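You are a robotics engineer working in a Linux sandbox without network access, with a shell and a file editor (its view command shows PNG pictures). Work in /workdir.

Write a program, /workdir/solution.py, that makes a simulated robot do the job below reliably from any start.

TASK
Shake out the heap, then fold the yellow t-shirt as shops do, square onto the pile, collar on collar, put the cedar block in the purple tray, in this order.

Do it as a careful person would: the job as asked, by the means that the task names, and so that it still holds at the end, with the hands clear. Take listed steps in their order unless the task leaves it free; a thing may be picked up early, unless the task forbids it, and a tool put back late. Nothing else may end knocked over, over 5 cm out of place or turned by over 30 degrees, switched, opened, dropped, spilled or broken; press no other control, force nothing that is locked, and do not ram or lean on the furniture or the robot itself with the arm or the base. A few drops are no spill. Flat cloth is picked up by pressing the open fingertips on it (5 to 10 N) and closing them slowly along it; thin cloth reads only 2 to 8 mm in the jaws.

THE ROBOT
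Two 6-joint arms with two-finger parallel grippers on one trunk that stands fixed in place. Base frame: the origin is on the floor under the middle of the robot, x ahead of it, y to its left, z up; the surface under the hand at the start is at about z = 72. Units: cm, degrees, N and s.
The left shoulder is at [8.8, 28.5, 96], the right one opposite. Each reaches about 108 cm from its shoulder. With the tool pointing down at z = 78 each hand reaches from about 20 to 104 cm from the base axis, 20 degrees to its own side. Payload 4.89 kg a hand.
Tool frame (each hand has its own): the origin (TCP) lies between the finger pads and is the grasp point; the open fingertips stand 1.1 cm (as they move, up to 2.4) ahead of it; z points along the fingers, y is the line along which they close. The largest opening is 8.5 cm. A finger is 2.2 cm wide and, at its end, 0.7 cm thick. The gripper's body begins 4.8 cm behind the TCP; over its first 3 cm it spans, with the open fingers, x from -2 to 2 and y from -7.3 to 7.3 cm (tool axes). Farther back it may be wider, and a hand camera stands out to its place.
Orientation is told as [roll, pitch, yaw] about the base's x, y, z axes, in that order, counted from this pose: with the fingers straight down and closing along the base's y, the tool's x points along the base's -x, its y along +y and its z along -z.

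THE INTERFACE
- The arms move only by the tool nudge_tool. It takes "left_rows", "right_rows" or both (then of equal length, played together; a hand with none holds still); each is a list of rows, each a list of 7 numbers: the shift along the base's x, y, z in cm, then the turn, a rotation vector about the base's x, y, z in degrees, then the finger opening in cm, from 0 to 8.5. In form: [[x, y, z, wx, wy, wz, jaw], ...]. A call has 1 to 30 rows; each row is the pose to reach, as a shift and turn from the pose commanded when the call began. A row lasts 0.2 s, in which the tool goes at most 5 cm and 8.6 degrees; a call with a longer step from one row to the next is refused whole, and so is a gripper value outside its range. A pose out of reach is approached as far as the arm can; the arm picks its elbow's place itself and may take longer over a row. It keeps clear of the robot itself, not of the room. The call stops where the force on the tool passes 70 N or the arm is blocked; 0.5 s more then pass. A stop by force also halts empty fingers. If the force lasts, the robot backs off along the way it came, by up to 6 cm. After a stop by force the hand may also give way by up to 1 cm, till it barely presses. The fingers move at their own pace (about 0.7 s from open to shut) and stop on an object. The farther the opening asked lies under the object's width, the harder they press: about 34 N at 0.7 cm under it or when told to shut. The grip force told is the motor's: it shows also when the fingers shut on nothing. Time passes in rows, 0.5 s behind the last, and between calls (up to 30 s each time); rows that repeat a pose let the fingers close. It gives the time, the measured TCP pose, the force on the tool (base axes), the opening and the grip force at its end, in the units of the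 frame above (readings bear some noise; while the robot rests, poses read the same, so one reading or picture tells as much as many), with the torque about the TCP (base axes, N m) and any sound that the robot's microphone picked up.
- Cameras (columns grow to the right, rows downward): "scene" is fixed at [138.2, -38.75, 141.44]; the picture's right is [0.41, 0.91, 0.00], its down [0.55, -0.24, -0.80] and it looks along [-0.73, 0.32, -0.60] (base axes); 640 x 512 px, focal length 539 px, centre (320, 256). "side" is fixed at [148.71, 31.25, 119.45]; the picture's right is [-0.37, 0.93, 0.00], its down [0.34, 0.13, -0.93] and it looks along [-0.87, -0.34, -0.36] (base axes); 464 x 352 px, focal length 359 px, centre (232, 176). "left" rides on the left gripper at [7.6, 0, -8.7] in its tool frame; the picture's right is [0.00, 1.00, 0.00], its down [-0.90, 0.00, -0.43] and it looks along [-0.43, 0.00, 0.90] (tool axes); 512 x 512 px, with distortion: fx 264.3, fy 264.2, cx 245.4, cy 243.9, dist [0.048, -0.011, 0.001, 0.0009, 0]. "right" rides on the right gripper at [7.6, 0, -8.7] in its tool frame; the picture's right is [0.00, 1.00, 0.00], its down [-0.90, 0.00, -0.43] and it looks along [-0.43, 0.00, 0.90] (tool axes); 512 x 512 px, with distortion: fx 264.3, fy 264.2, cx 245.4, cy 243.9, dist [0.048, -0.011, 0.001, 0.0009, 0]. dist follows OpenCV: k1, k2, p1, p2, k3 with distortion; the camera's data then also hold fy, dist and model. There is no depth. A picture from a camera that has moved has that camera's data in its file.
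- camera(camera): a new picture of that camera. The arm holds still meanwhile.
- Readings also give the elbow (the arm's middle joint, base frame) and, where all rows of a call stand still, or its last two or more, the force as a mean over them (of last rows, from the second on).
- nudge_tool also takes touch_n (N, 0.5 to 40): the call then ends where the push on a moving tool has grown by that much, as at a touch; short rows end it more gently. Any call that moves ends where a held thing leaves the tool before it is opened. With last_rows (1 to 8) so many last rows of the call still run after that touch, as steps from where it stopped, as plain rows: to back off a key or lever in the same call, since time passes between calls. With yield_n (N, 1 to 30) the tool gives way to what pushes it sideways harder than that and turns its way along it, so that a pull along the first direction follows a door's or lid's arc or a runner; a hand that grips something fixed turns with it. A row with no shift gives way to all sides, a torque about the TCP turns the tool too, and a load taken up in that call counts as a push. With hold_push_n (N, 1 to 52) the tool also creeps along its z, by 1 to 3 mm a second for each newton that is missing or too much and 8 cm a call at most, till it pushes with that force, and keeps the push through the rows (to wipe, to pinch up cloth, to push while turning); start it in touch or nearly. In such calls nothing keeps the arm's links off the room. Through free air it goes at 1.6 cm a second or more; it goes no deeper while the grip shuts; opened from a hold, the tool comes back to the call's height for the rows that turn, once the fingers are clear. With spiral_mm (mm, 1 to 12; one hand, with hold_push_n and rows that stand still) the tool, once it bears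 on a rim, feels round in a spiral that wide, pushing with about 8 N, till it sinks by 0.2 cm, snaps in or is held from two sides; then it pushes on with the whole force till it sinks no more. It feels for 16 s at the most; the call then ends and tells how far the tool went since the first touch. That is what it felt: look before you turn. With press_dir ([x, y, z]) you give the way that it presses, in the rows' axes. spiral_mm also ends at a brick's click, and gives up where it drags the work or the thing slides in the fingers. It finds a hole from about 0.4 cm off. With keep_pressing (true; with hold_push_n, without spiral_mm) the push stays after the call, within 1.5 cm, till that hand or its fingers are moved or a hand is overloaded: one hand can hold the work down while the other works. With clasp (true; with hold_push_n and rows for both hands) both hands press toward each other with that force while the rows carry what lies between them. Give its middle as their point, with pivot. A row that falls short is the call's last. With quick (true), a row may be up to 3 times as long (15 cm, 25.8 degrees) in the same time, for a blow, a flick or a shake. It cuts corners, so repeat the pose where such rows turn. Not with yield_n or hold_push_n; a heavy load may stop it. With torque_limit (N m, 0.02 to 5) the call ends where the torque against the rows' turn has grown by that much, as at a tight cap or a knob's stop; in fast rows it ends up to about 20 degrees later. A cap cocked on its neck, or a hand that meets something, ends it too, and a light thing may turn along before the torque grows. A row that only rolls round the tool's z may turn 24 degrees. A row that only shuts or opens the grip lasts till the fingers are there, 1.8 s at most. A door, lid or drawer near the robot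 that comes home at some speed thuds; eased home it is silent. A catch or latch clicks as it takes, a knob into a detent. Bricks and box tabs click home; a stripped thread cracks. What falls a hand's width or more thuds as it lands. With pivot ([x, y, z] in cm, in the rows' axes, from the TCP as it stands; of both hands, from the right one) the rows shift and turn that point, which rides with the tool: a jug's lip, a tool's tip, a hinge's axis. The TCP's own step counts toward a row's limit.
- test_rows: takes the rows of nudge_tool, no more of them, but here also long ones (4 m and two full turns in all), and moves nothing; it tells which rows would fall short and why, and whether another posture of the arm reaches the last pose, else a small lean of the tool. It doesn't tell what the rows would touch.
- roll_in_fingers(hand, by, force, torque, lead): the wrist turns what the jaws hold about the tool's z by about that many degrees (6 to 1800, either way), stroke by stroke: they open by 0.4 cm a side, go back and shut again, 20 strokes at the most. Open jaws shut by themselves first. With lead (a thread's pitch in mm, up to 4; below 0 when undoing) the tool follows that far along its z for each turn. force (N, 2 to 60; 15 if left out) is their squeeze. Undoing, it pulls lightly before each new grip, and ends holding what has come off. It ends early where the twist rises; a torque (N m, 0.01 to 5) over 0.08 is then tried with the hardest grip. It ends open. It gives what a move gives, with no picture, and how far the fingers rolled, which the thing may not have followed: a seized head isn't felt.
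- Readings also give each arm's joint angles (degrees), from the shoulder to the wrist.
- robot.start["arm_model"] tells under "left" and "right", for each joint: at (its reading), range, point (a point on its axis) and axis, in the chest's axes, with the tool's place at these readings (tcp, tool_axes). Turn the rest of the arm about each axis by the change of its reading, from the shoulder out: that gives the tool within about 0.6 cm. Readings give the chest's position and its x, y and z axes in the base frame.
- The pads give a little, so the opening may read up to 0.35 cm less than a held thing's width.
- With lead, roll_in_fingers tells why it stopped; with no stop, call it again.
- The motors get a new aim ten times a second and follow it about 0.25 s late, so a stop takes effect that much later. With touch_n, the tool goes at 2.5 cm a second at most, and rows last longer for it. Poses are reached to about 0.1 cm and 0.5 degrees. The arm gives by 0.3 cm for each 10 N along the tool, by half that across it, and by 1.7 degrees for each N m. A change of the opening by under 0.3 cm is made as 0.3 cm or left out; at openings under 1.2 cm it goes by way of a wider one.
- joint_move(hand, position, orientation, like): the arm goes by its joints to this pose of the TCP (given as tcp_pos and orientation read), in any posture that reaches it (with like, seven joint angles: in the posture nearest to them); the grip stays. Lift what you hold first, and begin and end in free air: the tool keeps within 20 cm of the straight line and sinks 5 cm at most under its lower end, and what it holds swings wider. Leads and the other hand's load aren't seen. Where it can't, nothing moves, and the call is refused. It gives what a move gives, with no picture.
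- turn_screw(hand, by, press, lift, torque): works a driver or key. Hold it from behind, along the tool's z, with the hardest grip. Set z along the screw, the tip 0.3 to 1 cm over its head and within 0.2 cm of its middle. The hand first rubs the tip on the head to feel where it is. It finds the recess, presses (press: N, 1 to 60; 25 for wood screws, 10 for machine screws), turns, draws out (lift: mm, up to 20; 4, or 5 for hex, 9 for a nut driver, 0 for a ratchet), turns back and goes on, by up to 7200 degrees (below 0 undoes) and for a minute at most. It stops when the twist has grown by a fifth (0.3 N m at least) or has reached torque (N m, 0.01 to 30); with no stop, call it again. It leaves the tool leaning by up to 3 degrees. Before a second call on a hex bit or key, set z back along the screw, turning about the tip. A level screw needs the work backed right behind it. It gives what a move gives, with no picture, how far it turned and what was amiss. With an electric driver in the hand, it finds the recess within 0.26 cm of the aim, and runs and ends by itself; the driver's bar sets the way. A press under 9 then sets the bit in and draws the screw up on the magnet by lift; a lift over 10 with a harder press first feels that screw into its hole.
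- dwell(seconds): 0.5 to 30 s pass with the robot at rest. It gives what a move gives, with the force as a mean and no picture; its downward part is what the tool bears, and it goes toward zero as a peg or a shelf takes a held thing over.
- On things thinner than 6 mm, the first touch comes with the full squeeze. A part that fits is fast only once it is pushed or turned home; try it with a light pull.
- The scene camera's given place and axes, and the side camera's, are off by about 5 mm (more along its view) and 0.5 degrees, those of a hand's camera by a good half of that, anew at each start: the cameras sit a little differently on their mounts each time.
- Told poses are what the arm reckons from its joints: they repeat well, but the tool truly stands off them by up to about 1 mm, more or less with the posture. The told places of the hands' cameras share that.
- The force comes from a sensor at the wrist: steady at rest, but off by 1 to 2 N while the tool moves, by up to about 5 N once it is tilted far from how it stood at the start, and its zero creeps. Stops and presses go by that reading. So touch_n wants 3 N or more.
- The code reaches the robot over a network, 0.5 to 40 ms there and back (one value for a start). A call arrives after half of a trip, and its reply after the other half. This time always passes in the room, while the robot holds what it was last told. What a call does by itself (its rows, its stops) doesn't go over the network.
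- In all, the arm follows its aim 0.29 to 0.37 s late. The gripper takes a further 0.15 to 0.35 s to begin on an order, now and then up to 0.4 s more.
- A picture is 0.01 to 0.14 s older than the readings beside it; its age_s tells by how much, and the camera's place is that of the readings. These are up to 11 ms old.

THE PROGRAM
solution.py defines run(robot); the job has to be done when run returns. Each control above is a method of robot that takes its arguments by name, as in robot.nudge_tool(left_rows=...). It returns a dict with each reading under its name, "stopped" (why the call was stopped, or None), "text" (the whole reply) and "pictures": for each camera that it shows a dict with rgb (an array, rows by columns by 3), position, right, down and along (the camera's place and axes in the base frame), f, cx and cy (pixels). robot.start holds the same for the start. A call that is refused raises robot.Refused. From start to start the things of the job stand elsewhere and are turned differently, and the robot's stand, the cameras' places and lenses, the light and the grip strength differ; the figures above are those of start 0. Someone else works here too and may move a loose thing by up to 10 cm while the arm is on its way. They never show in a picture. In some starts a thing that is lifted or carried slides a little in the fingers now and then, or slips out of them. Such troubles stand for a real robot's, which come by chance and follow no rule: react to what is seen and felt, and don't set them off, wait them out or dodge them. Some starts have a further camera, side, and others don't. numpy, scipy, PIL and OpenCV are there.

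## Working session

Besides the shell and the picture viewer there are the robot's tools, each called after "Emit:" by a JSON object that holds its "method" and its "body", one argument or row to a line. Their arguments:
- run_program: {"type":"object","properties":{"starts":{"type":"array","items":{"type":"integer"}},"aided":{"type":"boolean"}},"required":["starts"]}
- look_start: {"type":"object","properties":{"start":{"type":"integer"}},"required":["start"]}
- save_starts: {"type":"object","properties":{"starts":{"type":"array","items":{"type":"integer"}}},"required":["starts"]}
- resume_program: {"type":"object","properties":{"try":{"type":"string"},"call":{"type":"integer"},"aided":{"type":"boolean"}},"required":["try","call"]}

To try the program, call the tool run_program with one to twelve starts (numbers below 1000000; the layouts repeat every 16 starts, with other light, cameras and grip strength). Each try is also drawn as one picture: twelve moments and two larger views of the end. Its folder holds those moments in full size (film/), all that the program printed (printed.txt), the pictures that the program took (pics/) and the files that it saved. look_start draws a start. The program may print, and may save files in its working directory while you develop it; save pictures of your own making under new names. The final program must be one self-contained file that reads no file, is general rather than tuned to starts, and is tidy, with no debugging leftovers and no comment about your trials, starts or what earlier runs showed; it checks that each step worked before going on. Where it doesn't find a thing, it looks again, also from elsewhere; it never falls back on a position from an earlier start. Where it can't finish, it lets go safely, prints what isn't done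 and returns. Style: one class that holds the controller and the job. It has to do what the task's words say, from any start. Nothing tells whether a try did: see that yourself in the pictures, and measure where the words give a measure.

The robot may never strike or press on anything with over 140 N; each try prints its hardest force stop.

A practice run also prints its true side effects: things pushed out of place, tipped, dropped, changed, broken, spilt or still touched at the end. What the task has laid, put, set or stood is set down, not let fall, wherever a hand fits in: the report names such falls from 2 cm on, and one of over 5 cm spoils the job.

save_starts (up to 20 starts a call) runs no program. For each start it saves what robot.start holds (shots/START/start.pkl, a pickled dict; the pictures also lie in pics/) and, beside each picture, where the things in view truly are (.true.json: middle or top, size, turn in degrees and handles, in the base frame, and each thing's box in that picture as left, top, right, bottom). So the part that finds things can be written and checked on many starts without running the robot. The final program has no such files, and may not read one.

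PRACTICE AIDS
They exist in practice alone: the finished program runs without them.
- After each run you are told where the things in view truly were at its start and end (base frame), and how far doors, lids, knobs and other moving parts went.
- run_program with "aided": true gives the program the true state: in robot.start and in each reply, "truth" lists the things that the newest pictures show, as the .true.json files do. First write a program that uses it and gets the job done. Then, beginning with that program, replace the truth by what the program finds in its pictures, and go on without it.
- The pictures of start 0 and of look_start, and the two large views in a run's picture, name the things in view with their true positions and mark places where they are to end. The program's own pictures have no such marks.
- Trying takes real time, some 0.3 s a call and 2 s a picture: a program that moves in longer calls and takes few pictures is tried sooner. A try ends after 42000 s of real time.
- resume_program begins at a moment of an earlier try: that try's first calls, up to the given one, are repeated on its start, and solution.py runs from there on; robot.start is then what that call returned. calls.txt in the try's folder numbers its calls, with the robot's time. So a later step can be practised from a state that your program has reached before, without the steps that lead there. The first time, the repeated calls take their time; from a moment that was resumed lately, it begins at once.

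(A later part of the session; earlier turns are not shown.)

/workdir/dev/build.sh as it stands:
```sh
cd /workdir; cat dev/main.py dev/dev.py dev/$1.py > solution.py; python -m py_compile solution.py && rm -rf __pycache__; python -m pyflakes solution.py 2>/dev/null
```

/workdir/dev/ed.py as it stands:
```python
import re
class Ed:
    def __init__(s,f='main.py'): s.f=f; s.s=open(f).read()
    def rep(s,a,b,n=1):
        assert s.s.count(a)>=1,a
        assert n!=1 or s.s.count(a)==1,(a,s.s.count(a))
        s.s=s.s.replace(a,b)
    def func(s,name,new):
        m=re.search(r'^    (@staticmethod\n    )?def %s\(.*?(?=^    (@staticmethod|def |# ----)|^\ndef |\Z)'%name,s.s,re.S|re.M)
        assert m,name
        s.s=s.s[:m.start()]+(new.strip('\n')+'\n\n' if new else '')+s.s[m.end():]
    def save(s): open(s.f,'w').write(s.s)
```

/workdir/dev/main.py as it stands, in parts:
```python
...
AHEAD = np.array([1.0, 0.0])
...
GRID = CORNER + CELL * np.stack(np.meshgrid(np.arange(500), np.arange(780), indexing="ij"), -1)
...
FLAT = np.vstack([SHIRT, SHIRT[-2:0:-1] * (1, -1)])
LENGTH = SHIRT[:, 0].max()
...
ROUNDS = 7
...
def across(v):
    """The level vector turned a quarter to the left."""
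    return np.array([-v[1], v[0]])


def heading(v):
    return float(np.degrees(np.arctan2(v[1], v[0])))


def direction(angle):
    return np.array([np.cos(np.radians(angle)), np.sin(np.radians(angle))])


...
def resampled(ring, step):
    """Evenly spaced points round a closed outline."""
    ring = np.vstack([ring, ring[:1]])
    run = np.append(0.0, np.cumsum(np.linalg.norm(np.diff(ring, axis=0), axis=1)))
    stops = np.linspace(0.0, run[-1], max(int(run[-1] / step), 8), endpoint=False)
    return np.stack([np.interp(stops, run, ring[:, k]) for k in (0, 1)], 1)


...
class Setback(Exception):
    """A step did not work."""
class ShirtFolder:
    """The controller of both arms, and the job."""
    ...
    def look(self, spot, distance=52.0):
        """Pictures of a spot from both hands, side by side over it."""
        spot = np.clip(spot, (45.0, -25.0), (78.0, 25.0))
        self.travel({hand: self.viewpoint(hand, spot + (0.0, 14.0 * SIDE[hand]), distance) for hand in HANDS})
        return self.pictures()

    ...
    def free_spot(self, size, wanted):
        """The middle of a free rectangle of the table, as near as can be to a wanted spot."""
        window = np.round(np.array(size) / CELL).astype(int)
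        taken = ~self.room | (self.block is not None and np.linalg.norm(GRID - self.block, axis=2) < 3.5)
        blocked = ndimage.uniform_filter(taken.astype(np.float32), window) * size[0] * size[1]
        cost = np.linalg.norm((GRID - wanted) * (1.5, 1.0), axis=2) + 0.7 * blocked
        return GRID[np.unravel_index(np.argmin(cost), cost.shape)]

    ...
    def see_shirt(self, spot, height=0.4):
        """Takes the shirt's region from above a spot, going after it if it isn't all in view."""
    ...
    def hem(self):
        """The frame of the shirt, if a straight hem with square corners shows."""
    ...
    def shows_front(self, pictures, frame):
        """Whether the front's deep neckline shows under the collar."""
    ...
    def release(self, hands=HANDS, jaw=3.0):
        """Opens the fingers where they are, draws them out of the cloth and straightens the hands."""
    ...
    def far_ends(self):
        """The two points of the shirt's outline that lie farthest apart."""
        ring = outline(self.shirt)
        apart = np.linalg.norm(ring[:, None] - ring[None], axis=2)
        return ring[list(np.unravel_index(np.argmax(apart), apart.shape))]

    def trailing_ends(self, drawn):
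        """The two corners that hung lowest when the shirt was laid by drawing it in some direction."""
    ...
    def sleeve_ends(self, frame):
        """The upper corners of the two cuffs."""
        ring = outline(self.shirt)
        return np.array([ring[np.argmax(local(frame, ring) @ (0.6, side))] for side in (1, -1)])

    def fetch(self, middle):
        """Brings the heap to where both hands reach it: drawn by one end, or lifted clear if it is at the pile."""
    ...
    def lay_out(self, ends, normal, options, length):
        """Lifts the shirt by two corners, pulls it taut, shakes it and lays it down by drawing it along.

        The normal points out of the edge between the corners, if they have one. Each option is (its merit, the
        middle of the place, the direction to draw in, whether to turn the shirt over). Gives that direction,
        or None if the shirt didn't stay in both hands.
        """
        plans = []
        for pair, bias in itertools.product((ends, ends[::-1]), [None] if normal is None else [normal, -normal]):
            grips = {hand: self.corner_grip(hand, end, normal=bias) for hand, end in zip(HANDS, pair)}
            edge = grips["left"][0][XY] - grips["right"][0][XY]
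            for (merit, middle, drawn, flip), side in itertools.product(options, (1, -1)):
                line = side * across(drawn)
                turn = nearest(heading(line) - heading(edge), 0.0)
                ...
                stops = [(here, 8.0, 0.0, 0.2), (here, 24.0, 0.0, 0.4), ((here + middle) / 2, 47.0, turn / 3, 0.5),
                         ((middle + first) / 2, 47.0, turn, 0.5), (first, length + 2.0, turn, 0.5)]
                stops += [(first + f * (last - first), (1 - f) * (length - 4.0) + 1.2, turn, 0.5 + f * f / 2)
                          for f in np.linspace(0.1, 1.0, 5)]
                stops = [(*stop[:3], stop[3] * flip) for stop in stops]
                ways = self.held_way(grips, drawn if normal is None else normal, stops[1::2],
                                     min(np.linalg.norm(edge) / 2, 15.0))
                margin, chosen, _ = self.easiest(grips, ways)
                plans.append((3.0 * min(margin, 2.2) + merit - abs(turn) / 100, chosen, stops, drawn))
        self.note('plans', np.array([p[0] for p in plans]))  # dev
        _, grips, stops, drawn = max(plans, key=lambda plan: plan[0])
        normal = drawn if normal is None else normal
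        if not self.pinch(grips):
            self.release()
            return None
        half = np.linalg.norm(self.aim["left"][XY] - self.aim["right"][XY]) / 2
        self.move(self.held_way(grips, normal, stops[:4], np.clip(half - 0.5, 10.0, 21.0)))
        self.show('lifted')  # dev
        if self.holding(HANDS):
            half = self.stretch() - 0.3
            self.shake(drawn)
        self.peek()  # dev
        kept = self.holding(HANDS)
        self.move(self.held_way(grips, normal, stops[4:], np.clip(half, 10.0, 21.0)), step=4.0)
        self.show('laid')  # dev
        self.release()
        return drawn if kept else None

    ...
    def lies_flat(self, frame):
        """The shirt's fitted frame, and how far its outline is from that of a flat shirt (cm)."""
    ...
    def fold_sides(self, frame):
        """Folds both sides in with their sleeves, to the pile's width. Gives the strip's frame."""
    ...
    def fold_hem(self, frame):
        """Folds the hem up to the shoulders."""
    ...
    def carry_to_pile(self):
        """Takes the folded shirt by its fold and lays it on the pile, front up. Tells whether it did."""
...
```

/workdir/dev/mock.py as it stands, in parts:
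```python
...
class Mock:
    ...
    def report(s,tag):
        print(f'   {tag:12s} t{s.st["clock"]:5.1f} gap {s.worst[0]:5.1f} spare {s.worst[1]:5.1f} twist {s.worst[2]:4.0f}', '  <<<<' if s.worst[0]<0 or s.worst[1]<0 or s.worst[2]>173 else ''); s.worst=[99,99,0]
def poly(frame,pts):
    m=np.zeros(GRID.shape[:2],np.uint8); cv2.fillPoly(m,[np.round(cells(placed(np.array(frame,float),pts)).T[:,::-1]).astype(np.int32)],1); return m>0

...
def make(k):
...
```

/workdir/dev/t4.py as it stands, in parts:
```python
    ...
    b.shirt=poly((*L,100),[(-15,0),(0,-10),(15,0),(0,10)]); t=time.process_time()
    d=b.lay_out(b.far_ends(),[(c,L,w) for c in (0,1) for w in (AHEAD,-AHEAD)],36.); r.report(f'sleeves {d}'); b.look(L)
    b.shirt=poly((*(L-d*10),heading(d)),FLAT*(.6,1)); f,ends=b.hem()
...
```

```bash
cd /workdir && sed -n 760,1090p dev/main.py; cat dev/mock.py
```

```text
            leaning = sum(np.linalg.norm(grips[hand][0][LEAN]) for hand in HANDS)
            plans.append((min(margin, 3.0) - leaning / 10, grips, ways))
        self.note('plans', np.array([p[0] for p in plans]))  # dev
        _, grips, ways = max(plans, key=lambda plan: plan[0])
        held = self.pinch(grips)
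        if held:
            self.move(ways, step=3.0)
            self.show('folded')  # dev
            self.peek()  # dev
        self.release(jaw=2.5)
        return held

    # ---- the job

    def lies_flat(self, frame):
        """The shirt's fitted frame, and how far its outline is from that of a flat shirt (cm)."""
        frame = self.fit(FLAT, frame)
        ring = local(frame, outline(self.shirt))
        sleeves = (ring[:, 0] > 20.0) & (np.abs(ring[:, 1]) > 11.0)
        body = [abs(cv2.pointPolygonTest(FLAT.astype(np.float32), tuple(p), True)) for p in ring[~sleeves].tolist()]
        hidden = [18.5 - np.max(side * ring[sleeves, 1], initial=0.0) for side in (1, -1)]
        length = ring[:, 0].max() - np.median(ring[ring[:, 0] < 6.0, 0]) if np.any(ring[:, 0] < 6.0) else 0.0
        self.note('flat', frame, max(body), hidden[0], hidden[1], length)  # dev
        return frame, max(*body, *hidden, LENGTH - length)

    def shake_out(self):
        """Gets the shirt flat and face down, its hem the way that the pile's collar points. Gives its frame."""
        wanted = AHEAD * np.sign(direction(self.pile[2])[0])
        drawn, hem_lays = None, 0
        for attempt in range(ROUNDS):
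            lengthwise, sideways = self.free_spot((46, 52), (65, 0)), self.free_spot((38, 52), (58, 0))
            self.note('places', lengthwise, sideways, 'wanted', wanted)  # dev
            spot = GRID[self.shirt].mean(0)
            if np.linalg.norm(spot - lengthwise) > 22.0:
                self.fetch(lengthwise)
                drawn, spot = None, lengthwise
            pictures = self.see_shirt(spot if drawn is None else lengthwise if drawn[0] else sideways)
            if np.linalg.norm(GRID[self.shirt].mean(0) - lengthwise) > 22.0:
                continue
            frame, ends = self.hem()
            flat = False
            if frame is not None:
                frame, error = self.lies_flat(frame)
                flat = error < 2.0 + 0.1 * attempt
            if frame is None or (hem_lays >= 2 and not flat):
                if frame is not None:
                    ends = self.sleeve_ends(frame)
                else:
                    ends = self.far_ends() if drawn is None else self.trailing_ends(drawn)
                drawn = self.lay_out(ends, None, [(0.0, lengthwise, way, False) for way in (AHEAD, -AHEAD)], 36.0)
                hem_lays = 0
                continue
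            front = flat and self.shows_front(pictures, frame)
            if flat and not front and direction(frame[2]) @ wanted < -0.97:
                return frame
            options = [(-2.0 * (flip != front), sideways, across(way), flip)
                       for way in (AHEAD, -AHEAD) for flip in (False, True)]
            options += [(4.0, lengthwise, wanted, front)] * int(flat)
            drawn = self.lay_out(ends, -direction(frame[2]), options, LENGTH)
            hem_lays += 1
        raise Setback("the shirt would not lie flat")

    def edge_at(self, frame, along, side):
        """How far out the shirt's edge lies on one side, at some distance from the hem."""
        points = local(frame, GRID[self.shirt])
        return np.max(side * points[np.abs(points[:, 0] - along) < 0.8, 1], initial=0.0)

    def fold_sides(self, frame):
        """Folds both sides in with their sleeves, to the pile's width. Gives the strip's frame."""
        half, model = self.size[1] / 2 - 0.6, resampled(FLAT, 0.4)
        for side in (1.0, -1.0):
            model[:, 1] = side * np.minimum(side * model[:, 1], half)
            for _ in range(3):
                ring = local(frame, outline(self.shirt)) * (1.0, side)
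                cuff = ring[np.argmax(ring @ (0.6, 1.0))]
                out, takes = side * across(direction(frame[2])), []
                for along, slack, thick in ((ring[ring[:, 1] > half, 0].min() + 2.4, -0.6, 0.2),
                                            (cuff[0] - 0.8, 0.5, 0.3)):
                    far = self.edge_at(frame, along, side) - 2.5
                    spot, goal = placed(frame, [(along, side * far), (along, side * (2 * half - far + slack))])
                    takes.append((spot, thick, goal))
                    self.note('take', along, far)  # dev
                held = self.turn_over(takes, out, 1.2)
                self.see_shirt(placed(frame, (LENGTH / 2, 0.0)), 0.7)
                if held:
                    break
            frame = self.fit(model, frame)
            edges = np.array([self.edge_at(frame, along, side) for along in np.arange(2.5, LENGTH - 4.0, 1.5)])
            self.note('side', frame, edges)  # dev
            if np.abs(edges - half).max() > 1.6:
                raise Setback("a side did not fold straight")
        return frame

    def end_at(self, frame, beside, end):
        """How far along the shirt's edge lies at one end, at some distance from its middle line."""
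        points = local(frame, GRID[self.shirt])
        along = points[np.abs(points[:, 1] - beside) < 0.6, 0]
        if not len(along):
            raise Setback("the shirt has moved")
        return end * np.max(end * along)

    def fold_hem(self, frame):
        """Folds the hem up to the shoulders."""
        for _ in range(3):
            top = local(frame, GRID[self.shirt])[:, 0].max()
            takes = []
            for side in (1, -1):
                beside = side * (self.edge_at(frame, 3.0, side) - 1.6)
                spot = (self.end_at(frame, beside, -1) + 2.3, beside)
                goal = (top - 4.8, side * (self.edge_at(frame, top - 6.0, side) - 1.6))
                takes.append((placed(frame, spot), 0.4, placed(frame, goal)))
            held = self.turn_over(takes, -direction(frame[2]), 2.0, 0.6)
            self.see_shirt(placed(frame, (0.7 * LENGTH, 0.0)), 1.5)
            if held:
                return
        raise Setback("the hem did not stay in the fingers")

    def package(self, toward):
        """The folded shirt's frame, headed near some direction, its length and width, and how far it bulges."""
        middle, axis, _, _ = rectangle(self.shirt)
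        frame = np.append(middle, nearest(heading(axis), heading(toward), 90.0))
        points = local(frame, GRID[self.shirt])
        inner = points[np.abs(points[:, 0]) < 0.33 * np.ptp(points[:, 0])]
        frame[2] += np.degrees(np.arctan(np.polyfit(inner[:, 0], inner[:, 1], 1)[0]))
        points = local(frame, GRID[self.shirt])
        low, high = points.min(0), points.max(0)
        frame[:2] = placed(frame, (low + high) / 2)
        return frame, high - low, 1 - len(points) * CELL ** 2 / np.prod(high - low)

    def way_to_pile(self, frame, spots, grips, length, lean):
        """The hands' poses that hang the folded shirt up, set its collar on the pile's and draw the fold down."""
        far, normal = "right" if self.pile[1] > 0 else "left", direction(frame[2])
        hang, turn = length / 2 + spots[far][0], nearest(self.pile[2] - frame[2], 0.0)
        short = np.zeros(2)
        touch = placed(self.pile, (length / 2 + 0.3, spots[far][1]))
        while self.spare(far, self.turned(far, grips[far], normal, touch + short, PILE + hang + 2.0)) < 0.3:
            short += 0.2 * (-AHEAD if short[0] > -0.6 else unit(BASE[far][:2] - touch))
        self.note('short', short, 'spots', spots['left'], spots['right'])  # dev
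        ways = {}
        for hand, spot in spots.items():
            spot = spot + (0.0, 0.3 * np.sign(spot[1]))
            first = placed(self.pile, (length / 2 + 0.3, spot[1])) + short
            last = placed(self.pile, (-spot[0] - 1.2, spot[1])) + short / 2
            stops = [(placed(frame, spot - (back, 0.0)), height, 0.0, over)
                     for back, height, over in ((2.5, 7.0, 0.2), (10.0, 18.0, 0.4), (13.0, PILE + hang + 3.0, 0.5))]
            stops += [((stops[-1][0] + first) / 2, PILE + hang + 3.0, turn / 2, 0.5)]
            stops += [(first, PILE + hang + 2.0, turn, 0.5)]
            stops += [(first + f * (last - first), PILE + 1.6 + (1 - f) * (hang - 3.0), turn, 0.5 + f / 2)
                      for f in np.linspace(0.0, 1.0, 13)]
            ways[hand] = [self.turned(hand, grips[hand], normal, *stop, lean) for stop in stops]
        for k, p in enumerate(ways[far]):
            if k > 6 and (self.spare(far, p) < 0.3 or p[LEAN] @ normal > self.BACK):
                ways[far][k] = shifted(ways[far][k - 1], up=0.2, jaw=2.5)
        return ways

    def carry_to_pile(self):
        """Takes the folded shirt by its fold and lays it on the pile, front up. Tells whether it did."""
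        frame, size, hollow = self.package(direction(self.pile[2]))
        self.note('package', frame, size, hollow)  # dev
        if np.abs(size - self.size).max() > 2.3 or hollow > 0.16:
            raise Setback("the folded shirt is not the pile's size")
        sides = {hand: SIDE[hand] * np.sign(direction(frame[2])[0]) for hand in HANDS}
        beside = {hand: side * (self.edge_at(frame, size[0] / 2 - 4.0, side) - 1.8) for hand, side in sides.items()}
        spots = {hand: np.array([min(self.end_at(frame, at, 1) for at in beside.values()) - 2.9, beside[hand]])
                 for hand in HANDS}
        grips = {hand: self.pinching(hand, placed(frame, spot), direction(frame[2]), 0.8, 5.0)
                 for hand, spot in spots.items()}
        plans = [self.easiest(grips, self.way_to_pile(frame, spots, grips, size[0], lean)) for lean in (35, 20, 5)]
        self.note('margin', np.array([plan[0] for plan in plans]))  # dev
        _, grips, ways = max(plans, key=lambda plan: min(plan[0], 2.0))
        self.note('open', [int(p[JAW]) for p in ways['left'][5:]])  # dev
        if self.pinch(grips, 9.0):
            self.move({hand: way[:3] for hand, way in ways.items()}, step=3.0)
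            self.show('hung')  # dev
            self.peek()  # dev
            if self.holding(HANDS):
                self.move({hand: way[3:5] for hand, way in ways.items()}, step=3.0)
                self.show('over')  # dev
                self.peek()  # dev
                self.move({hand: way[5:] for hand, way in ways.items()}, step=2.2)
                self.show('laid')  # dev
                self.peek()  # dev
                self.release(jaw=2.5)
                return True
            self.move({hand: way[1::-1] + [shifted(grips[hand][0], up=1.0, jaw=0.0)] for hand, way in ways.items()})
        self.release(jaw=2.5)
        self.see_shirt(frame[:2], 1.5)
        return False

    def square_up(self):
        """Checks the shirt on the pile, and draws it by an edge if it lies off the middle."""
        hand = "left" if self.pile[1] > 0 else "right"
        for pulls_left in (0,):
            pictures = self.look_closely(hand, self.pile[:2], 46.0)
            found = regions(self.coloured(pictures, PILE + 1.2)["yellow"], 120.0)
            if not found:
                raise Setback("the shirt is not on the pile")
            self.shirt = found[0]
            self.snap(pictures, PILE + 1.2, self.pile[:2])  # dev
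            self.peek()  # dev
            frame, size, hollow = self.package(direction(self.pile[2]))
            off = self.pile[:2] - frame[:2]
            edges = np.abs(local(self.pile, placed(frame, size / 2 * [(1, 1), (1, -1), (-1, 1), (-1, -1)]))) - self.size / 2
            self.note('on pile', local(self.pile, frame[:2]), nearest(frame[2] - self.pile[2], 0.0), size, hollow, edges)  # dev
            if np.abs(size - self.size).max() > 2.4 or hollow > 0.16 or np.linalg.norm(off) > 8.0:
                break
            if np.abs(edges).max() < (2.0 if pulls_left and np.linalg.norm(off) > 1.3 else 2.5):
                return
            if not pulls_left:
                break
            ring = outline(self.shirt)
            grip, out = self.corner_grip(hand, ring[np.argmax(unit(ring - frame[:2]) @ off)], 0.6)
            if self.pinch({hand: (shifted(grip, up=PILE), out)}):
                self.move({hand: [shifted(self.aim[hand], off * f, up) for f, up in ((0.1, 1.0), (1.1, 1.0))]}, step=1.0)
                self.show('pulled')  # dev
            self.release([hand], 2.5)
        self.doubt("the shirt does not lie neatly on the pile")

    def fold_shirt(self):
        """Takes the shirt from wherever it lies to the top of the pile."""
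        self.survey()
        self.measure_pile()
        frame = self.fold_sides(self.shake_out())
        self.note('SIDES', frame)  # dev
        self.fold_hem(frame)
        self.note('HEM')  # dev
        self.measure_pile()
        if not any(self.carry_to_pile() for _ in range(3)):
            raise Setback("the folded shirt did not stay in the fingers")
        self.square_up()

    def find(self, finder, spot, height, distance):
        """The middle and long axis of a small thing, from close above; None if it isn't near the spot."""
        hand = min(HANDS, key=lambda hand: np.linalg.norm(spot - BASE[hand][:2]))
        pictures = self.look_closely(hand, spot, distance)
        masks = self.coloured(pictures, height)
        self.snap(pictures, height, spot)  # dev
        for mask in finder(masks):
            middle, axis, length, width = rectangle(mask)
            self.note('found', middle, heading(axis), length, width)  # dev
            if np.linalg.norm(middle - spot) < 16.0 and masks["seen"][depth_in(~mask) < 0.8].all():
                return middle, axis
        return None

    def block_pose(self, hand, spot, axis, height, jaw):
        """The pose with the jaws along an axis."""
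        return self.reaching(hand, pose(spot, height, nearest(heading(axis) - 90, 0.0, 180.0), jaw=jaw))

    def lower(self, hand, goal):
        """Goes down until the hand or what it holds touches. Gives how far above the goal that was."""
        self.play(self.rows({hand: goal}, step=0.5), touch_n=4.0)
        return self.aim[hand][2] - goal[2]

    def move_block(self, hand, block, goal, floor):
        """Takes the block by its ends, carries it low and sets it down. Each place is a middle and a long axis."""
        self.travel({hand: self.block_pose(hand, *block, 3.2, 8.0), OTHER[hand]: self.rest(OTHER[hand])}, 12.0)
        if self.lower(hand, self.block_pose(hand, *block, 0.4, 8.0)) < 0.6:
            self.move({hand: shifted(self.aim[hand], jaw=3.8)})
            self.show('gripped')  # dev
            if abs(self.width(hand) - 4.7) < 0.6:
                spot, axis = goal
                entry = spot - 20.0 * axis * np.sign(axis[1] * spot[1])
                stops = [(*block, 1.6), (entry, axis, 1.6), ((3 * entry + spot) / 4, axis, 4.6), (spot, axis, 4.6)]
                stops = stops if floor else [stops[0], (spot, axis, 1.6)]
                self.move({hand: [self.block_pose(hand, *stop, 3.8) for stop in stops]}, step=3.5)
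                self.show('carried')  # dev
                if self.lower(hand, self.block_pose(hand, spot, axis, floor - 0.2, 3.8)) > 1.6 and floor:
                    self.move({hand: [self.block_pose(hand, *stop, 3.8) for stop in stops[:0:-1]]}, step=3.5)
                    self.lower(hand, self.block_pose(hand, entry, axis, -0.2, 3.8))
                    self.block = entry
                self.show('set')  # dev
        self.move({hand: shifted(self.aim[hand], jaw=max(6.5, self.aim[hand][JAW]))})
        self.move({hand: self.reaching(hand, shifted(self.aim[hand], up=9.0))})

    def stow_block(self):
        """Puts the block in the tray, by way of the table's middle if one arm doesn't reach both."""
        for _ in range(8):
            tray = self.tray is not None and self.find(self.trays, self.tray, 1.8, 40.0)
            block = self.block is not None and self.find(self.blocks, self.block, 1.1, 34.0)
            if not tray or not block:
                self.survey()
                continue
            self.tray, self.block = tray[0], block[0]
            if np.all(np.abs(local(np.append(tray[0], heading(tray[1])), block[0])) < (5.5, 2.0)):
                return
            hand = "left" if tray[0][1] > 0 else "right"
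            if block[0][1] * SIDE[hand] > -15.0:
                self.block = tray[0]
                self.move_block(hand, block, tray, 0.6)
            else:
                self.block = self.free_spot((24, 24), (62, 0))
                self.move_block(OTHER[hand], block, (self.block, across(AHEAD)), 0.0)
        raise Setback("the block would not go in the tray")

    def let_go(self):
        """Sets down whatever the hands hold and takes them clear."""
        held = [hand for hand in HANDS if self.width(hand) > self.aim[hand][JAW] + 0.1]
        for hand in HANDS:
            if hand in held:
                self.lower(hand, self.reaching(hand, shifted(self.aim[hand], up=TABLE + 0.5 - self.aim[hand][2])))
        if held:
            self.release(held, 6.5)
        self.travel({hand: self.rest(hand) for hand in HANDS})

    def run(self):
        """Does the steps in their order, each anew after a setback."""
        steps = [("fold the shirt onto the pile", self.fold_shirt), ("put the block in the tray", self.stow_block)]
        for setbacks in range(ATTEMPTS):
            try:
                if setbacks:
                    self.let_go()
                while steps:
                    steps[0][1]()
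                    steps.pop(0)
                break
            except (Setback, self.robot.Refused) as setback:
                print("Setback:", setback)
                self.note('SETBACK', setback)  # dev
        try:
            self.let_go()
        except (Setback, self.robot.Refused) as setback:
            print("The hands are not at rest:", setback)
        for name, _ in steps:
            print("Not done:", name)


def run(robot):
    ShirtFolder(robot).run()
import sys,time,pickle; sys.path.insert(0,'/workdir/dev')
from main import *
import main
np.set_printoptions(precision=1,suppress=True,linewidth=200)
class Mock:
    class Refused(Exception): pass
    def __init__(s,k):
        s.start=pickle.load(open(f'/workdir/shots/{k}/start.pkl','rb')); s.st=dict(s.start); s.st['stopped']=None; s.st['text']=''
        s.P={h:np.array(s.st[h+'_tcp_pos'],float) for h in HANDS}; s.R={h:Rotation.from_euler('xyz',s.st[h+'_orientation'],degrees=True) for h in HANDS}
        s.J={h:8.5 for h in HANDS}; s.worst=[99,99,0]; s.floor=72.2; s.check=True
    def nudge_tool(s,quick=False,touch_n=None,**k):
        n=len(next(iter(k.values()))); assert n<=30
        if touch_n: n=min(n,2)
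        P0=dict(s.P); R0=dict(s.R)
        for i in range(n):
            for h in HANDS:
                if h+'_rows' in k:
                    r=np.array(k[h+'_rows'][i]); p=P0[h]+r[:3]; R=Rotation.from_rotvec(r[3:6],degrees=True)*R0[h]; f=3 if quick else 1
                    assert np.linalg.norm(p-s.P[h])<=5*f and np.degrees((R*s.R[h].inv()).magnitude())<=8.6*f,('step',h,i,p-s.P[h])
                    s.P[h],s.R[h],s.J[h]=p,R,r[6]
                s.st[h+'_tcp_pos']=s.P[h].tolist(); s.st[h+'_orientation']=s.R[h].as_euler('xyz',degrees=True).tolist()
            s.b.state=s.st
            s.q={h:s.b.measured(h,shifted(getattr(s,'q',s.b.aim)[h],jaw=s.J[h])) for h in HANDS}
            if s.check:
                s.worst=[min(s.worst[0],s.b.gap(s.q)),min(s.worst[1],*[s.b.spare(h,s.q[h]) for h in HANDS]),max(s.worst[2],*[abs(s.b.twist(h,s.q[h])) for h in HANDS])]
        for h in HANDS:
            s.st[h+'_contact_force']=[0,0,max(0,33*(s.floor-s.q[h][2]))]; s.st[h+'_grip_width']=max(s.J[h],.4)
        s.st['clock']+=n*.2+.5; s.st['stopped']='touch' if touch_n else None
        return dict(s.st)
    def report(s,tag):
        print(f'   {tag:12s} t{s.st["clock"]:5.1f} gap {s.worst[0]:5.1f} spare {s.worst[1]:5.1f} twist {s.worst[2]:4.0f}', '  <<<<' if s.worst[0]<0 or s.worst[1]<0 or s.worst[2]>173 else ''); s.worst=[99,99,0]
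def poly(frame,pts):
    m=np.zeros(GRID.shape[:2],np.uint8); cv2.fillPoly(m,[np.round(cells(placed(np.array(frame,float),pts)).T[:,::-1]).astype(np.int32)],1); return m>0

for n in ('note','show','odd','snap','peek','doubt'): setattr(ShirtFolder,n,lambda s,*a:None)
def make(k):
    from util import loadpic,glob
    r=Mock(k); b=ShirtFolder(r); r.b=b
    fs=[f for f in sorted(glob.glob(f'/workdir/runs/010_start{k}/pics/*.png')) if '000_' not in f]; pics=[loadpic(f) for f in fs]
    q=[pics[0:2],pics[2:4],[pics[7]],[pics[6]]]
    b.pictures=lambda hands=HANDS:q.pop(0) if q else None
    b.survey(); b.measure_pile(); r.report('survey')
    return r,b
```

```bash
cd /workdir/dev && time python t5.py 14 10 11 2>&1 | cut -c1-200; ls ../runs | head -100 | tr '\n' ' '
```

```text
14
   survey       t  5.5 gap  32.2 spare  12.9 twist   22 
[71.  -0.5] [67.  -0.5]
   fetch        t 20.4 gap  27.0 spare   0.7 twist   22 
   look         t 23.1 gap  12.7 spare   3.6 twist   22 
      plans [6.5 6.5]
   sleeves [1. 0.] t 42.7 gap  14.3 spare   3.4 twist   24 
      plans [ 5.7 -8.5  5.7 -8.   5.7 -8.5  5.7 -8. ]
   side [ 0. -1.] t 68.4 gap   2.8 spare   0.6 twist  120 
      plans [-24.9   6.6 -24.9   6.6   0.6   2.6   5.7   0.6   2.6   5.7]
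   final False [ 0. -1.] t 92.7 gap   1.3 spare   0.6 twist   38 
      plans [-22.9   4.6 -19.7 -22.9   4.6 -19.7   2.6   0.6   2.6   0.6]
   final True [ 0. -1.] t117.0 gap   1.3 spare   0.6 twist   38 
   look         t119.9 gap   1.6 spare   9.4 twist   37 
      plans [-2.3  2.6]
   fold         t131.2 gap   1.9 spare   0.6 twist   41 
      plans [ 2.6 -1.1]
   fold         t145.0 gap   2.0 spare   0.6 twist   40 
      plans [-14.7   0.3]
   fold         t161.7 gap   4.4 spare   0.5 twist   81 
      margin [4.3 4.3 4.3]
      open [0, 0, 0, 0, 0, 0, 0, 0, 0, 0, 0, 0, 0]
   carry        t187.6 gap   4.3 spare   0.6 twist  103 
2.4025695579999997
10
   survey       t  5.3 gap  35.6 spare  13.1 twist   23 
[69.8 -1.5] [65.8 -1.5]
   fetch        t 22.2 gap  27.1 spare   0.6 twist  128 
   look         t 26.5 gap  12.7 spare   5.2 twist  108 
      plans [6.5 6.5]
   sleeves [1. 0.] t 46.1 gap  14.3 spare   4.6 twist   25 
      plans [  5.7 -10.9   5.7  -6.    5.7 -10.9   5.7  -6. ]
   side [ 0. -1.] t 71.8 gap   2.8 spare   0.6 twist  119 
      plans [-28.4   6.6 -28.4   6.6   1.3   3.3   6.4 -14.3   6.6   9.7]
   final False [1. 0.] t 98.2 gap   1.6 spare   0.6 twist   65 
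      plans [-26.4   4.6 -23.3 -26.4   4.6 -23.3   3.3   1.3 -12.3   4.6]
   final True [ 0. -1.] t122.1 gap   1.7 spare   0.6 twist   39 
   look         t125.0 gap   1.6 spare  10.0 twist   37 
      plans [-1.6  2.6]
   fold         t136.3 gap   1.8 spare   0.6 twist   42 
      plans [2.6 0.3]
   fold         t150.1 gap   2.1 spare   0.7 twist   40 
      plans [-13.9   1.5]
   fold         t166.8 gap   4.4 spare   0.5 twist   79 
      margin [4.3 4.3 4.3]
      open [0, 0, 0, 0, 0, 0, 0, 0, 0, 0, 0, 0, 0]
   carry        t192.7 gap   4.3 spare   0.6 twist  103 
2.295862582
11
   survey       t  5.3 gap  36.7 spare  13.5 twist   22 
[70. -2.] [66. -2.]
   fetch        t 20.4 gap  27.6 spare   0.6 twist   26 
   look         t 23.1 gap  12.7 spare   5.3 twist   22 
      plans [6.5 6.5]
   sleeves [1. 0.] t 42.7 gap  14.3 spare   4.5 twist   25 
      plans [  5.7 -12.3   5.7  -5.    5.7 -12.3   5.7  -5. ]
   side [ 0. -1.] t 68.4 gap   2.7 spare   0.6 twist  118 
      plans [-28.7   6.6 -28.7   6.6   0.4   2.4   5.5 -13.6   6.6   9.7]
   final False [1. 0.] t 95.7 gap   1.6 spare   0.6 twist   64 
      plans [-26.7   4.6 -23.6 -26.7   4.6 -23.6   2.4   0.4 -11.6   4.6]
   final True [ 0. -1.] t119.6 gap   1.6 spare   0.6 twist   39 
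   look         t122.5 gap   1.5 spare   9.6 twist   38 
      plans [-2.5  2.6]
   fold         t133.8 gap   1.7 spare   0.7 twist   42 
      plans [2.6 0.3]
   fold         t147.6 gap   2.2 spare   0.6 twist   40 
      plans [-14.    1.3]
   fold         t164.3 gap   4.4 spare   0.6 twist   79 
      margin [4.3 4.3 4.3]
      open [0, 0, 0, 0, 0, 0, 0, 0, 0, 0, 0, 0, 0]
   carry        t190.2 gap   4.3 spare   0.6 twist  103 
2.254708455000001
002_start0 003_start0 003_start2 003_start5 003_start8 004_start0 004_start2 004_start5 004_start8 005_start0 006_start0 007_start0 008_start0 009_start0 010_start0 010_start1 010_start10 010_start11 010_start13 010_start14 010_start2 010_start3 010_start4 010_start5 010_start6 010_start9 011_start0 011_start1 011_start14 011_start3 011_start5 011_start9 012_start0 012_start1 012_start11 012_start13 012_start14 012_start2 012_start3 012_start4 012_start5 012_start9 013_start16 013_start17 013_start18 013_start19 013_start20 013_start21 013_start22 013_start25 013_start26 013_start27 013_start29 013_start30 
real	0m9.591s
user	0m9.687s
sys	0m0.201s
```

```bash
cd /workdir/dev && cat > /tmp/e1.py <<'EOF'
from ed import Ed
e=Ed()
e.rep('''whether to turn the shirt over). Gives that direction,
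        or None if the shirt didn't stay in both hands.''','''whether to turn the shirt over). Gives the place
        and the direction, or None for that if the shirt didn't stay in both hands.''')
e.rep("abs(turn) / 100, chosen, stops, drawn))","abs(turn) / 100, chosen, stops, middle, drawn))")
e.rep("_, grips, stops, drawn = max(plans","_, grips, stops, middle, drawn = max(plans")
e.rep('''            self.release()
            return None
''','''            self.release()
            return GRID[self.shirt].mean(0), None
''')
e.rep("return drawn if kept else None","return middle, drawn if kept else None")
e.func('shake_out','''
    def shake_out(self):
        """Gets the shirt flat and face down, its hem the way that the pile's collar points. Gives its frame."""
        wanted = AHEAD * np.sign(direction(self.pile[2])[0])
        spot, drawn, hem_lays = GRID[self.shirt].mean(0), None, 0
        for attempt in range(ROUNDS):
            place = self.free_spot((46, 52), (65, 0))
            self.note('place', place, 'wanted', wanted)  # dev
            if np.linalg.norm(spot - place) > 22.0:
                self.fetch(place)
                spot, drawn = place, None
            pictures = self.see_shirt(spot)
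            spot = GRID[self.shirt].mean(0)
            if np.linalg.norm(spot - place) > 22.0:
                continue
            frame, ends = self.hem()
            flat = False
            if frame is not None:
                frame, error = self.lies_flat(frame)
                flat = error < 2.0 + 0.1 * attempt
            if frame is None or (hem_lays >= 2 and not flat):
                if frame is not None:
                    ends = self.sleeve_ends(frame)
                else:
                    ends = self.far_ends() if drawn is None else self.trailing_ends(drawn)
                spot, drawn = self.lay_out(ends, None, [(0.0, place, way, False) for way in (AHEAD, -AHEAD)], 36.0)
                hem_lays = 0
                continue
            front = flat and self.shows_front(pictures, frame)
            if flat and not front and direction(frame[2]) @ wanted < -0.97:
                return frame
            options = [(6.5, place, wanted, front)] if flat else []
            for way in (across(AHEAD), -across(AHEAD)):
                crosswise = self.free_spot((38, 52), (58, 0) - 6.0 * way)
                options += [(-2.0 * (flip != front) - 0.1 * crosswise @ way, crosswise, way, flip)
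                            for flip in (False, True)]
            spot, drawn = self.lay_out(ends, -direction(frame[2]), options, LENGTH)
            hem_lays += 1
        raise Setback("the shirt would not lie flat")
''')
e.save()
EOF
python /tmp/e1.py 2>&1 || PYTHONPATH=. python /tmp/e1.py
cat > t5.py <<'EOF'
from mock import *
for k in map(int,sys.argv[1:]):
    print(k); r,b=make(k); ShirtFolder.note=lambda s,*a:print('     ',*a) if a[0] in('plans','margin','open') and V else None
    V=len(sys.argv)<5
    L=b.free_spot((46, 52), (65, 0)); wanted = AHEAD * np.sign(direction(b.pile[2])[0]); print(L,b.pile)
    b.fetch(L); r.report('fetch'); b.look(L); r.report('look')
    b.shirt=poly((*L,100),[(-19,0),(0,-10),(19,0),(0,10)]); t=time.process_time()
    _,d=b.lay_out(b.far_ends(),None,[(0,L,w,False) for w in (AHEAD,-AHEAD)],36.); r.report(f'sleeves {d}'); b.look(L)
    def opt(front):
        o=[]
        for way in (across(AHEAD), -across(AHEAD)):
            c = b.free_spot((38, 52), (58, 0) - 6.0 * way); o += [(-2.0 * (flip != front) - 0.1 * c @ way, c, way, flip) for flip in (False, True)]
        return o
    for dd in (d,-d):
        b.look(L); b.shirt=poly((*(L-dd*10),heading(dd)),FLAT*(.6,1)); f,ends=b.hem()
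        S,s=b.lay_out(ends,-direction(f[2]),opt(False),LENGTH); r.report(f'side {S} {s}')
        for front in (False,True):
            b.look(S); b.shirt=poly((*(S+s*19.4),heading(-s)),FLAT); f,ends=b.hem()
            P,e=b.lay_out(ends,-direction(f[2]),opt(front)+[(6.5,L,wanted,front)],LENGTH); r.report(f'  final {front} {P} {e}')
            if e[0]==0:
                b.look(P); b.shirt=poly((*(P+e*19.4),heading(-e)),FLAT); f,ends=b.hem()
                P,e=b.lay_out(ends,-direction(f[2]),opt(False)+[(6.5,L,wanted,False)],LENGTH); r.report(f'    then {P} {e}')
    f=np.append(L+wanted*21.4,heading(-wanted)); b.look(L); b.shirt=poly(f,FLAT); r.report('look')
    A=resampled(FLAT,.3); A[:,1]=np.minimum(A[:,1],9.3); B=A.copy(); B[:,1]=np.maximum(B[:,1],-9.3); C=B.copy(); C[:,0]=np.maximum(C[:,0],20.4)
    q=[poly(f,A),poly(f,B),poly(f,C)]
    def see(spot,h): r.report('fold'); b.look(spot); b.shirt=q.pop(0)
    b.see_shirt=see
    f=b.fold_sides(f); b.fold_hem(f); b.carry_to_pile(); r.report('carry')
    print(time.process_time()-t)
EOF
python t5.py 14 11 0 2>&1 | cut -c1-200
```

```text
Traceback (most recent call last):
  File "/tmp/e1.py", line 1, in <module>
    from ed import Ed
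ModuleNotFoundError: No module named 'ed'
14
   survey       t  5.5 gap  32.2 spare  12.9 twist   22 
[71.  -0.5] [77.4 36.   2.1]
   fetch        t 20.4 gap  27.0 spare   0.7 twist   22 
   look         t 23.1 gap  12.7 spare   3.6 twist   22 
      plans [6.5 6.5]
   sleeves [1. 0.] t 42.7 gap  14.3 spare   3.4 twist   24 
      plans [  6.1 -15.4   5.7  -8.    6.1 -15.4   5.7  -8. ]
   side [67.  -4.5] [-0.  1.] t 68.6 gap   3.9 spare   0.6 twist  121 
      plans [  7.  -12.6   7.  -12.6   7.    4.2  12.2   7.    4.2  12.2]
     final False [71.  -0.5] [1. 0.] t 94.4 gap   1.8 spare   0.6 twist  131 
      plans [  5.  -10.6  -5.    5.  -10.6  -5.    5.    6.2   5.    6.2]
     final True [67.  -0.5] [ 0. -1.] t120.0 gap   1.8 spare   0.6 twist  122 
      plans [-21.1   6.5 -21.1   6.5   3.9   5.4  11.  -11.2   6.5  12.2]
       then [71.  -0.5] [1. 0.] t146.4 gap   2.7 spare   0.6 twist   67 
      plans [ 6.1  2.3  5.7 -2.2  6.1  2.3  5.7 -2.2]
   side [67.  -4.5] [-0.  1.] t170.3 gap   1.3 spare   0.6 twist  134 
      plans [  7.  -12.6   7.  -12.6   7.    4.2  12.2   7.    4.2  12.2]
     final False [71.  -0.5] [1. 0.] t197.5 gap   1.8 spare   0.6 twist  131 
      plans [  5.  -10.6  -5.    5.  -10.6  -5.    5.    6.2   5.    6.2]
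     final True [67.  -0.5] [ 0. -1.] t223.1 gap   1.8 spare   0.6 twist  122 
      plans [-21.1   6.5 -21.1   6.5   3.9   5.4  11.  -11.2   6.5  12.2]
       then [71.  -0.5] [1. 0.] t249.5 gap   2.7 spare   0.6 twist   67 
   look         t252.0 gap  12.7 spare   1.2 twist   31 
      plans [-2.3  2.6]
   fold         t263.3 gap   1.9 spare   0.6 twist   41 
      plans [ 2.6 -1.1]
   fold         t277.1 gap   2.0 spare   0.6 twist   40 
      plans [-14.7   0.3]
   fold         t293.8 gap   4.4 spare   0.5 twist   81 
      margin [4.3 4.3 4.3]
      open [0, 0, 0, 0, 0, 0, 0, 0, 0, 0, 0, 0, 0]
   carry        t319.7 gap   4.3 spare   0.6 twist  103 
4.3822581540000005
11
   survey       t  5.3 gap  36.7 spare  13.5 twist   22 
[70. -2.] [77.2 35.1  1.5]
   fetch        t 20.4 gap  27.6 spare   0.6 twist   26 
   look         t 23.1 gap  12.7 spare   5.3 twist   22 
      plans [6.5 6.5]
   sleeves [1. 0.] t 42.7 gap  14.3 spare   4.5 twist   25 
      plans [  5.9 -12.2   5.5  -5.2   5.9 -12.2   5.5  -5.2]
   side [66.  -2.5] [-0.  1.] t 68.4 gap   3.5 spare   0.7 twist  123 
      plans [  6.8 -17.7   6.8 -17.7   5.1   2.7  10.5   5.1   2.7  10.5]
     final False [70. -2.] [1. 0.] t 94.2 gap   1.4 spare   0.6 twist  129 
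      plans [  4.8 -15.7  -9.9   4.8 -15.7  -9.9   3.1   4.7   3.1   4.7]
     final True [66.  -2.5] [-0.  1.] t119.3 gap   1.6 spare   0.6 twist  121 
      plans [  6.8 -17.7   6.8 -17.7   5.1   2.7  10.5   5.1   2.7  10.5]
       then [70. -2.] [1. 0.] t145.1 gap   1.4 spare   0.6 twist  129 
      plans [ 5.9  3.6  5.5 -2.4  5.9  3.6  5.5 -2.4]
   side [66.  -2.5] [-0.  1.] t170.2 gap   1.7 spare   0.6 twist  133 
      plans [  6.8 -17.7   6.8 -17.7   5.1   2.7  10.5   5.1   2.7  10.5]
     final False [70. -2.] [1. 0.] t197.4 gap   1.4 spare   0.6 twist  129 
      plans [  4.8 -15.7  -9.9   4.8 -15.7  -9.9   3.1   4.7   3.1   4.7]
     final True [66.  -2.5] [-0.  1.] t222.5 gap   1.6 spare   0.6 twist  121 
      plans [  6.8 -17.7   6.8 -17.7   5.1   2.7  10.5   5.1   2.7  10.5]
       then [70. -2.] [1. 0.] t248.3 gap   1.4 spare   0.6 twist  129 
   look         t252.0 gap  11.4 spare   1.6 twist  121 
      plans [-2.5  2.6]
   fold         t263.3 gap   1.7 spare   0.7 twist   42 
      plans [2.6 0.3]
   fold         t277.1 gap   2.2 spare   0.6 twist   40 
      plans [-14.    1.3]
   fold         t293.8 gap   4.4 spare   0.6 twist   79 
      margin [4.3 4.3 4.3]
      open [0, 0, 0, 0, 0, 0, 0, 0, 0, 0, 0, 0, 0]
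   carry        t319.7 gap   4.3 spare   0.6 twist  103 
3.8170428470000006
0
   survey       t  5.1 gap  35.5 spare  17.3 twist   22 
[65.  -0.5] [  67.2  -40.7 -178. ]
   fetch        t 19.2 gap  23.4 spare   8.7 twist   62 
   look         t 21.9 gap  12.7 spare   7.3 twist   47 
      plans [6.5 6.5]
   sleeves [1. 0.] t 41.5 gap  14.3 spare   7.7 twist   25 
      plans [  6.  -23.6   6.3 -27.1   6.  -23.6   6.3 -27.1]
   side [58.  6.] [ 0. -1.] t 67.2 gap   5.1 spare   0.6 twist  119 
      plans [-22.4   7.2  12.2 -22.4   7.2  12.2   4.9   7.2   4.9   7.2]
     final False [65.  -0.5] [-1. -0.] t 92.1 gap   2.7 spare   0.6 twist  126 
      plans [-20.4   5.2 -20.4   5.2   6.9   5.2  12.2   6.9   5.2  12.2]
     final True [65.  -0.5] [-1. -0.] t118.8 gap   4.2 spare   0.6 twist  125 
      plans [5.  4.1 6.1 4.3 5.  4.1 6.1 4.3]
   side [58.  6.] [ 0. -1.] t144.5 gap   3.1 spare   0.7 twist  137 
      plans [-22.4   7.2  12.2 -22.4   7.2  12.2   4.9   7.2   4.9   7.2]
     final False [65.  -0.5] [-1. -0.] t170.8 gap   4.4 spare   0.6 twist  126 
      plans [-20.4   5.2 -20.4   5.2   6.9   5.2  12.2   6.9   5.2  12.2]
     final True [65.  -0.5] [-1. -0.] t197.5 gap   4.2 spare   0.6 twist  125 
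   look         t201.8 gap  12.7 spare  13.8 twist  123 
      plans [2.3 2.6]
   fold         t213.1 gap   5.5 spare   0.8 twist   46 
      plans [2.6 2.1]
   fold         t226.9 gap   4.6 spare   0.9 twist   46 
      plans [  2.3 -10.6]
   fold         t242.5 gap   4.4 spare   0.6 twist   79 
      margin [4. 4. 4.]
      open [0, 0, 0, 0, 0, 0, 0, 0, 0, 0, 0, 0, 0]
   carry        t267.8 gap   4.0 spare   0.6 twist  115 
2.665694887000001
```

```bash
cd /workdir/dev && python t5.py 1 2 3 4 5 6 9 10 13 2>&1 | cut -c1-200 | grep -E '^[0-9]+$|<<<<|final|then|Error' | awk '{print}' | cut -c1-100; cd .. && sh dev/build.sh r4
```

```text
1
     final False [65. 12.] [1. 0.] t 97.5 gap   3.4 spare   1.1 twist  110 
     final True [58. 12.] [ 0. -1.] t121.6 gap   3.7 spare   0.6 twist   55 
       then [65. 12.] [1. 0.] t147.9 gap   3.4 spare   1.1 twist  110 
     final False [65. 12.] [1. 0.] t200.1 gap   3.7 spare   1.1 twist  110 
     final True [58. 12.] [ 0. -1.] t224.2 gap   3.7 spare   0.6 twist   55 
       then [65. 12.] [1. 0.] t250.5 gap   3.4 spare   1.1 twist  110 
2
     final False [65.  0.] [-1. -0.] t 93.7 gap   2.7 spare   0.7 twist  126 
     final True [65.  0.] [-1. -0.] t120.4 gap   4.2 spare   0.7 twist  124 
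     final False [65.  0.] [-1. -0.] t172.4 gap   4.4 spare   0.7 twist  126 
     final True [65.  0.] [-1. -0.] t199.1 gap   4.2 spare   0.7 twist  124 
3
     final False [65.  0.] [1. 0.] t 95.3 gap   2.6 spare   0.8 twist  107 
     final True [59.2 -6. ] [-0.  1.] t118.8 gap   3.4 spare   0.6 twist   73 
       then [65.  0.] [1. 0.] t145.1 gap   3.4 spare   0.8 twist  106 
     final False [65.  0.] [1. 0.] t196.7 gap   4.5 spare   0.8 twist  107 
     final True [59.2 -6. ] [-0.  1.] t220.2 gap   3.4 spare   0.6 twist   73 
       then [65.  0.] [1. 0.] t246.5 gap   3.4 spare   0.8 twist  106 
4
     final False [65.   4.2] [1. 0.] t 96.1 gap   2.7 spare   0.8 twist  107 
     final True [58.  6.] [ 0. -1.] t120.2 gap   3.8 spare   0.6 twist   46 
       then [65.   4.2] [1. 0.] t146.5 gap   2.6 spare   0.8 twist  107 
     final False [65.   4.2] [1. 0.] t198.1 gap   4.6 spare   0.8 twist  107 
     final True [58.  6.] [ 0. -1.] t222.2 gap   3.8 spare   0.6 twist   46 
       then [65.   4.2] [1. 0.] t248.5 gap   2.6 spare   0.8 twist  107 
5
     final False [65.   1.5] [-1. -0.] t 92.9 gap   2.7 spare   0.6 twist  127 
     final True [65.   1.5] [-1. -0.] t119.6 gap   4.2 spare   0.7 twist  122 
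     final False [65.   1.5] [-1. -0.] t171.6 gap   4.4 spare   0.6 twist  127 
     final True [65.   1.5] [-1. -0.] t198.3 gap   4.2 spare   0.7 twist  122 
6
     final False [65.  0.] [-1. -0.] t 93.1 gap   2.7 spare   0.7 twist  126 
     final True [65.  0.] [-1. -0.] t119.8 gap   4.2 spare   0.7 twist  124 
     final False [65.  0.] [-1. -0.] t171.8 gap   4.4 spare   0.7 twist  126 
     final True [65.  0.] [-1. -0.] t198.5 gap   4.2 spare   0.7 twist  124 
9
     final False [65.  0.] [-1. -0.] t 94.1 gap   2.7 spare   0.7 twist  126 
     final True [65.  0.] [-1. -0.] t120.8 gap   4.2 spare   0.7 twist  124 
     final False [65.  0.] [-1. -0.] t172.8 gap   4.4 spare   0.7 twist  126 
     final True [65.  0.] [-1. -0.] t199.5 gap   4.2 spare   0.7 twist  124 
10
     final False [69.8 -1.5] [1. 0.] t 97.8 gap   2.2 spare   0.6 twist  130 
     final True [65.8 -1.5] [ 0. -1.] t123.4 gap   2.3 spare   0.6 twist  122 
       then [69.8 -1.5] [1. 0.] t149.8 gap   2.5 spare   0.6 twist   65 
     final False [69.8 -1.5] [1. 0.] t200.9 gap   2.3 spare   0.6 twist  130 
     final True [65.8 -1.5] [ 0. -1.] t226.5 gap   2.3 spare   0.6 twist  122 
       then [69.8 -1.5] [1. 0.] t252.9 gap   2.5 spare   0.6 twist   65 
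13
     final False [68.  0.] [1. 0.] t 96.1 gap   2.5 spare   0.6 twist  108 
     final True [64. -6.] [-0.  1.] t119.6 gap   1.1 spare   0.6 twist   72 
       then [68.  0.] [1. 0.] t145.9 gap   1.8 spare   0.5 twist  107 
     final False [68.  0.] [1. 0.] t197.5 gap   4.2 spare   0.6 twist  108 
     final True [64. -6.] [-0.  1.] t221.0 gap   1.1 spare   0.6 twist   72 
       then [68.  0.] [1. 0.] t247.3 gap   1.8 spare   0.5 twist  107 
```

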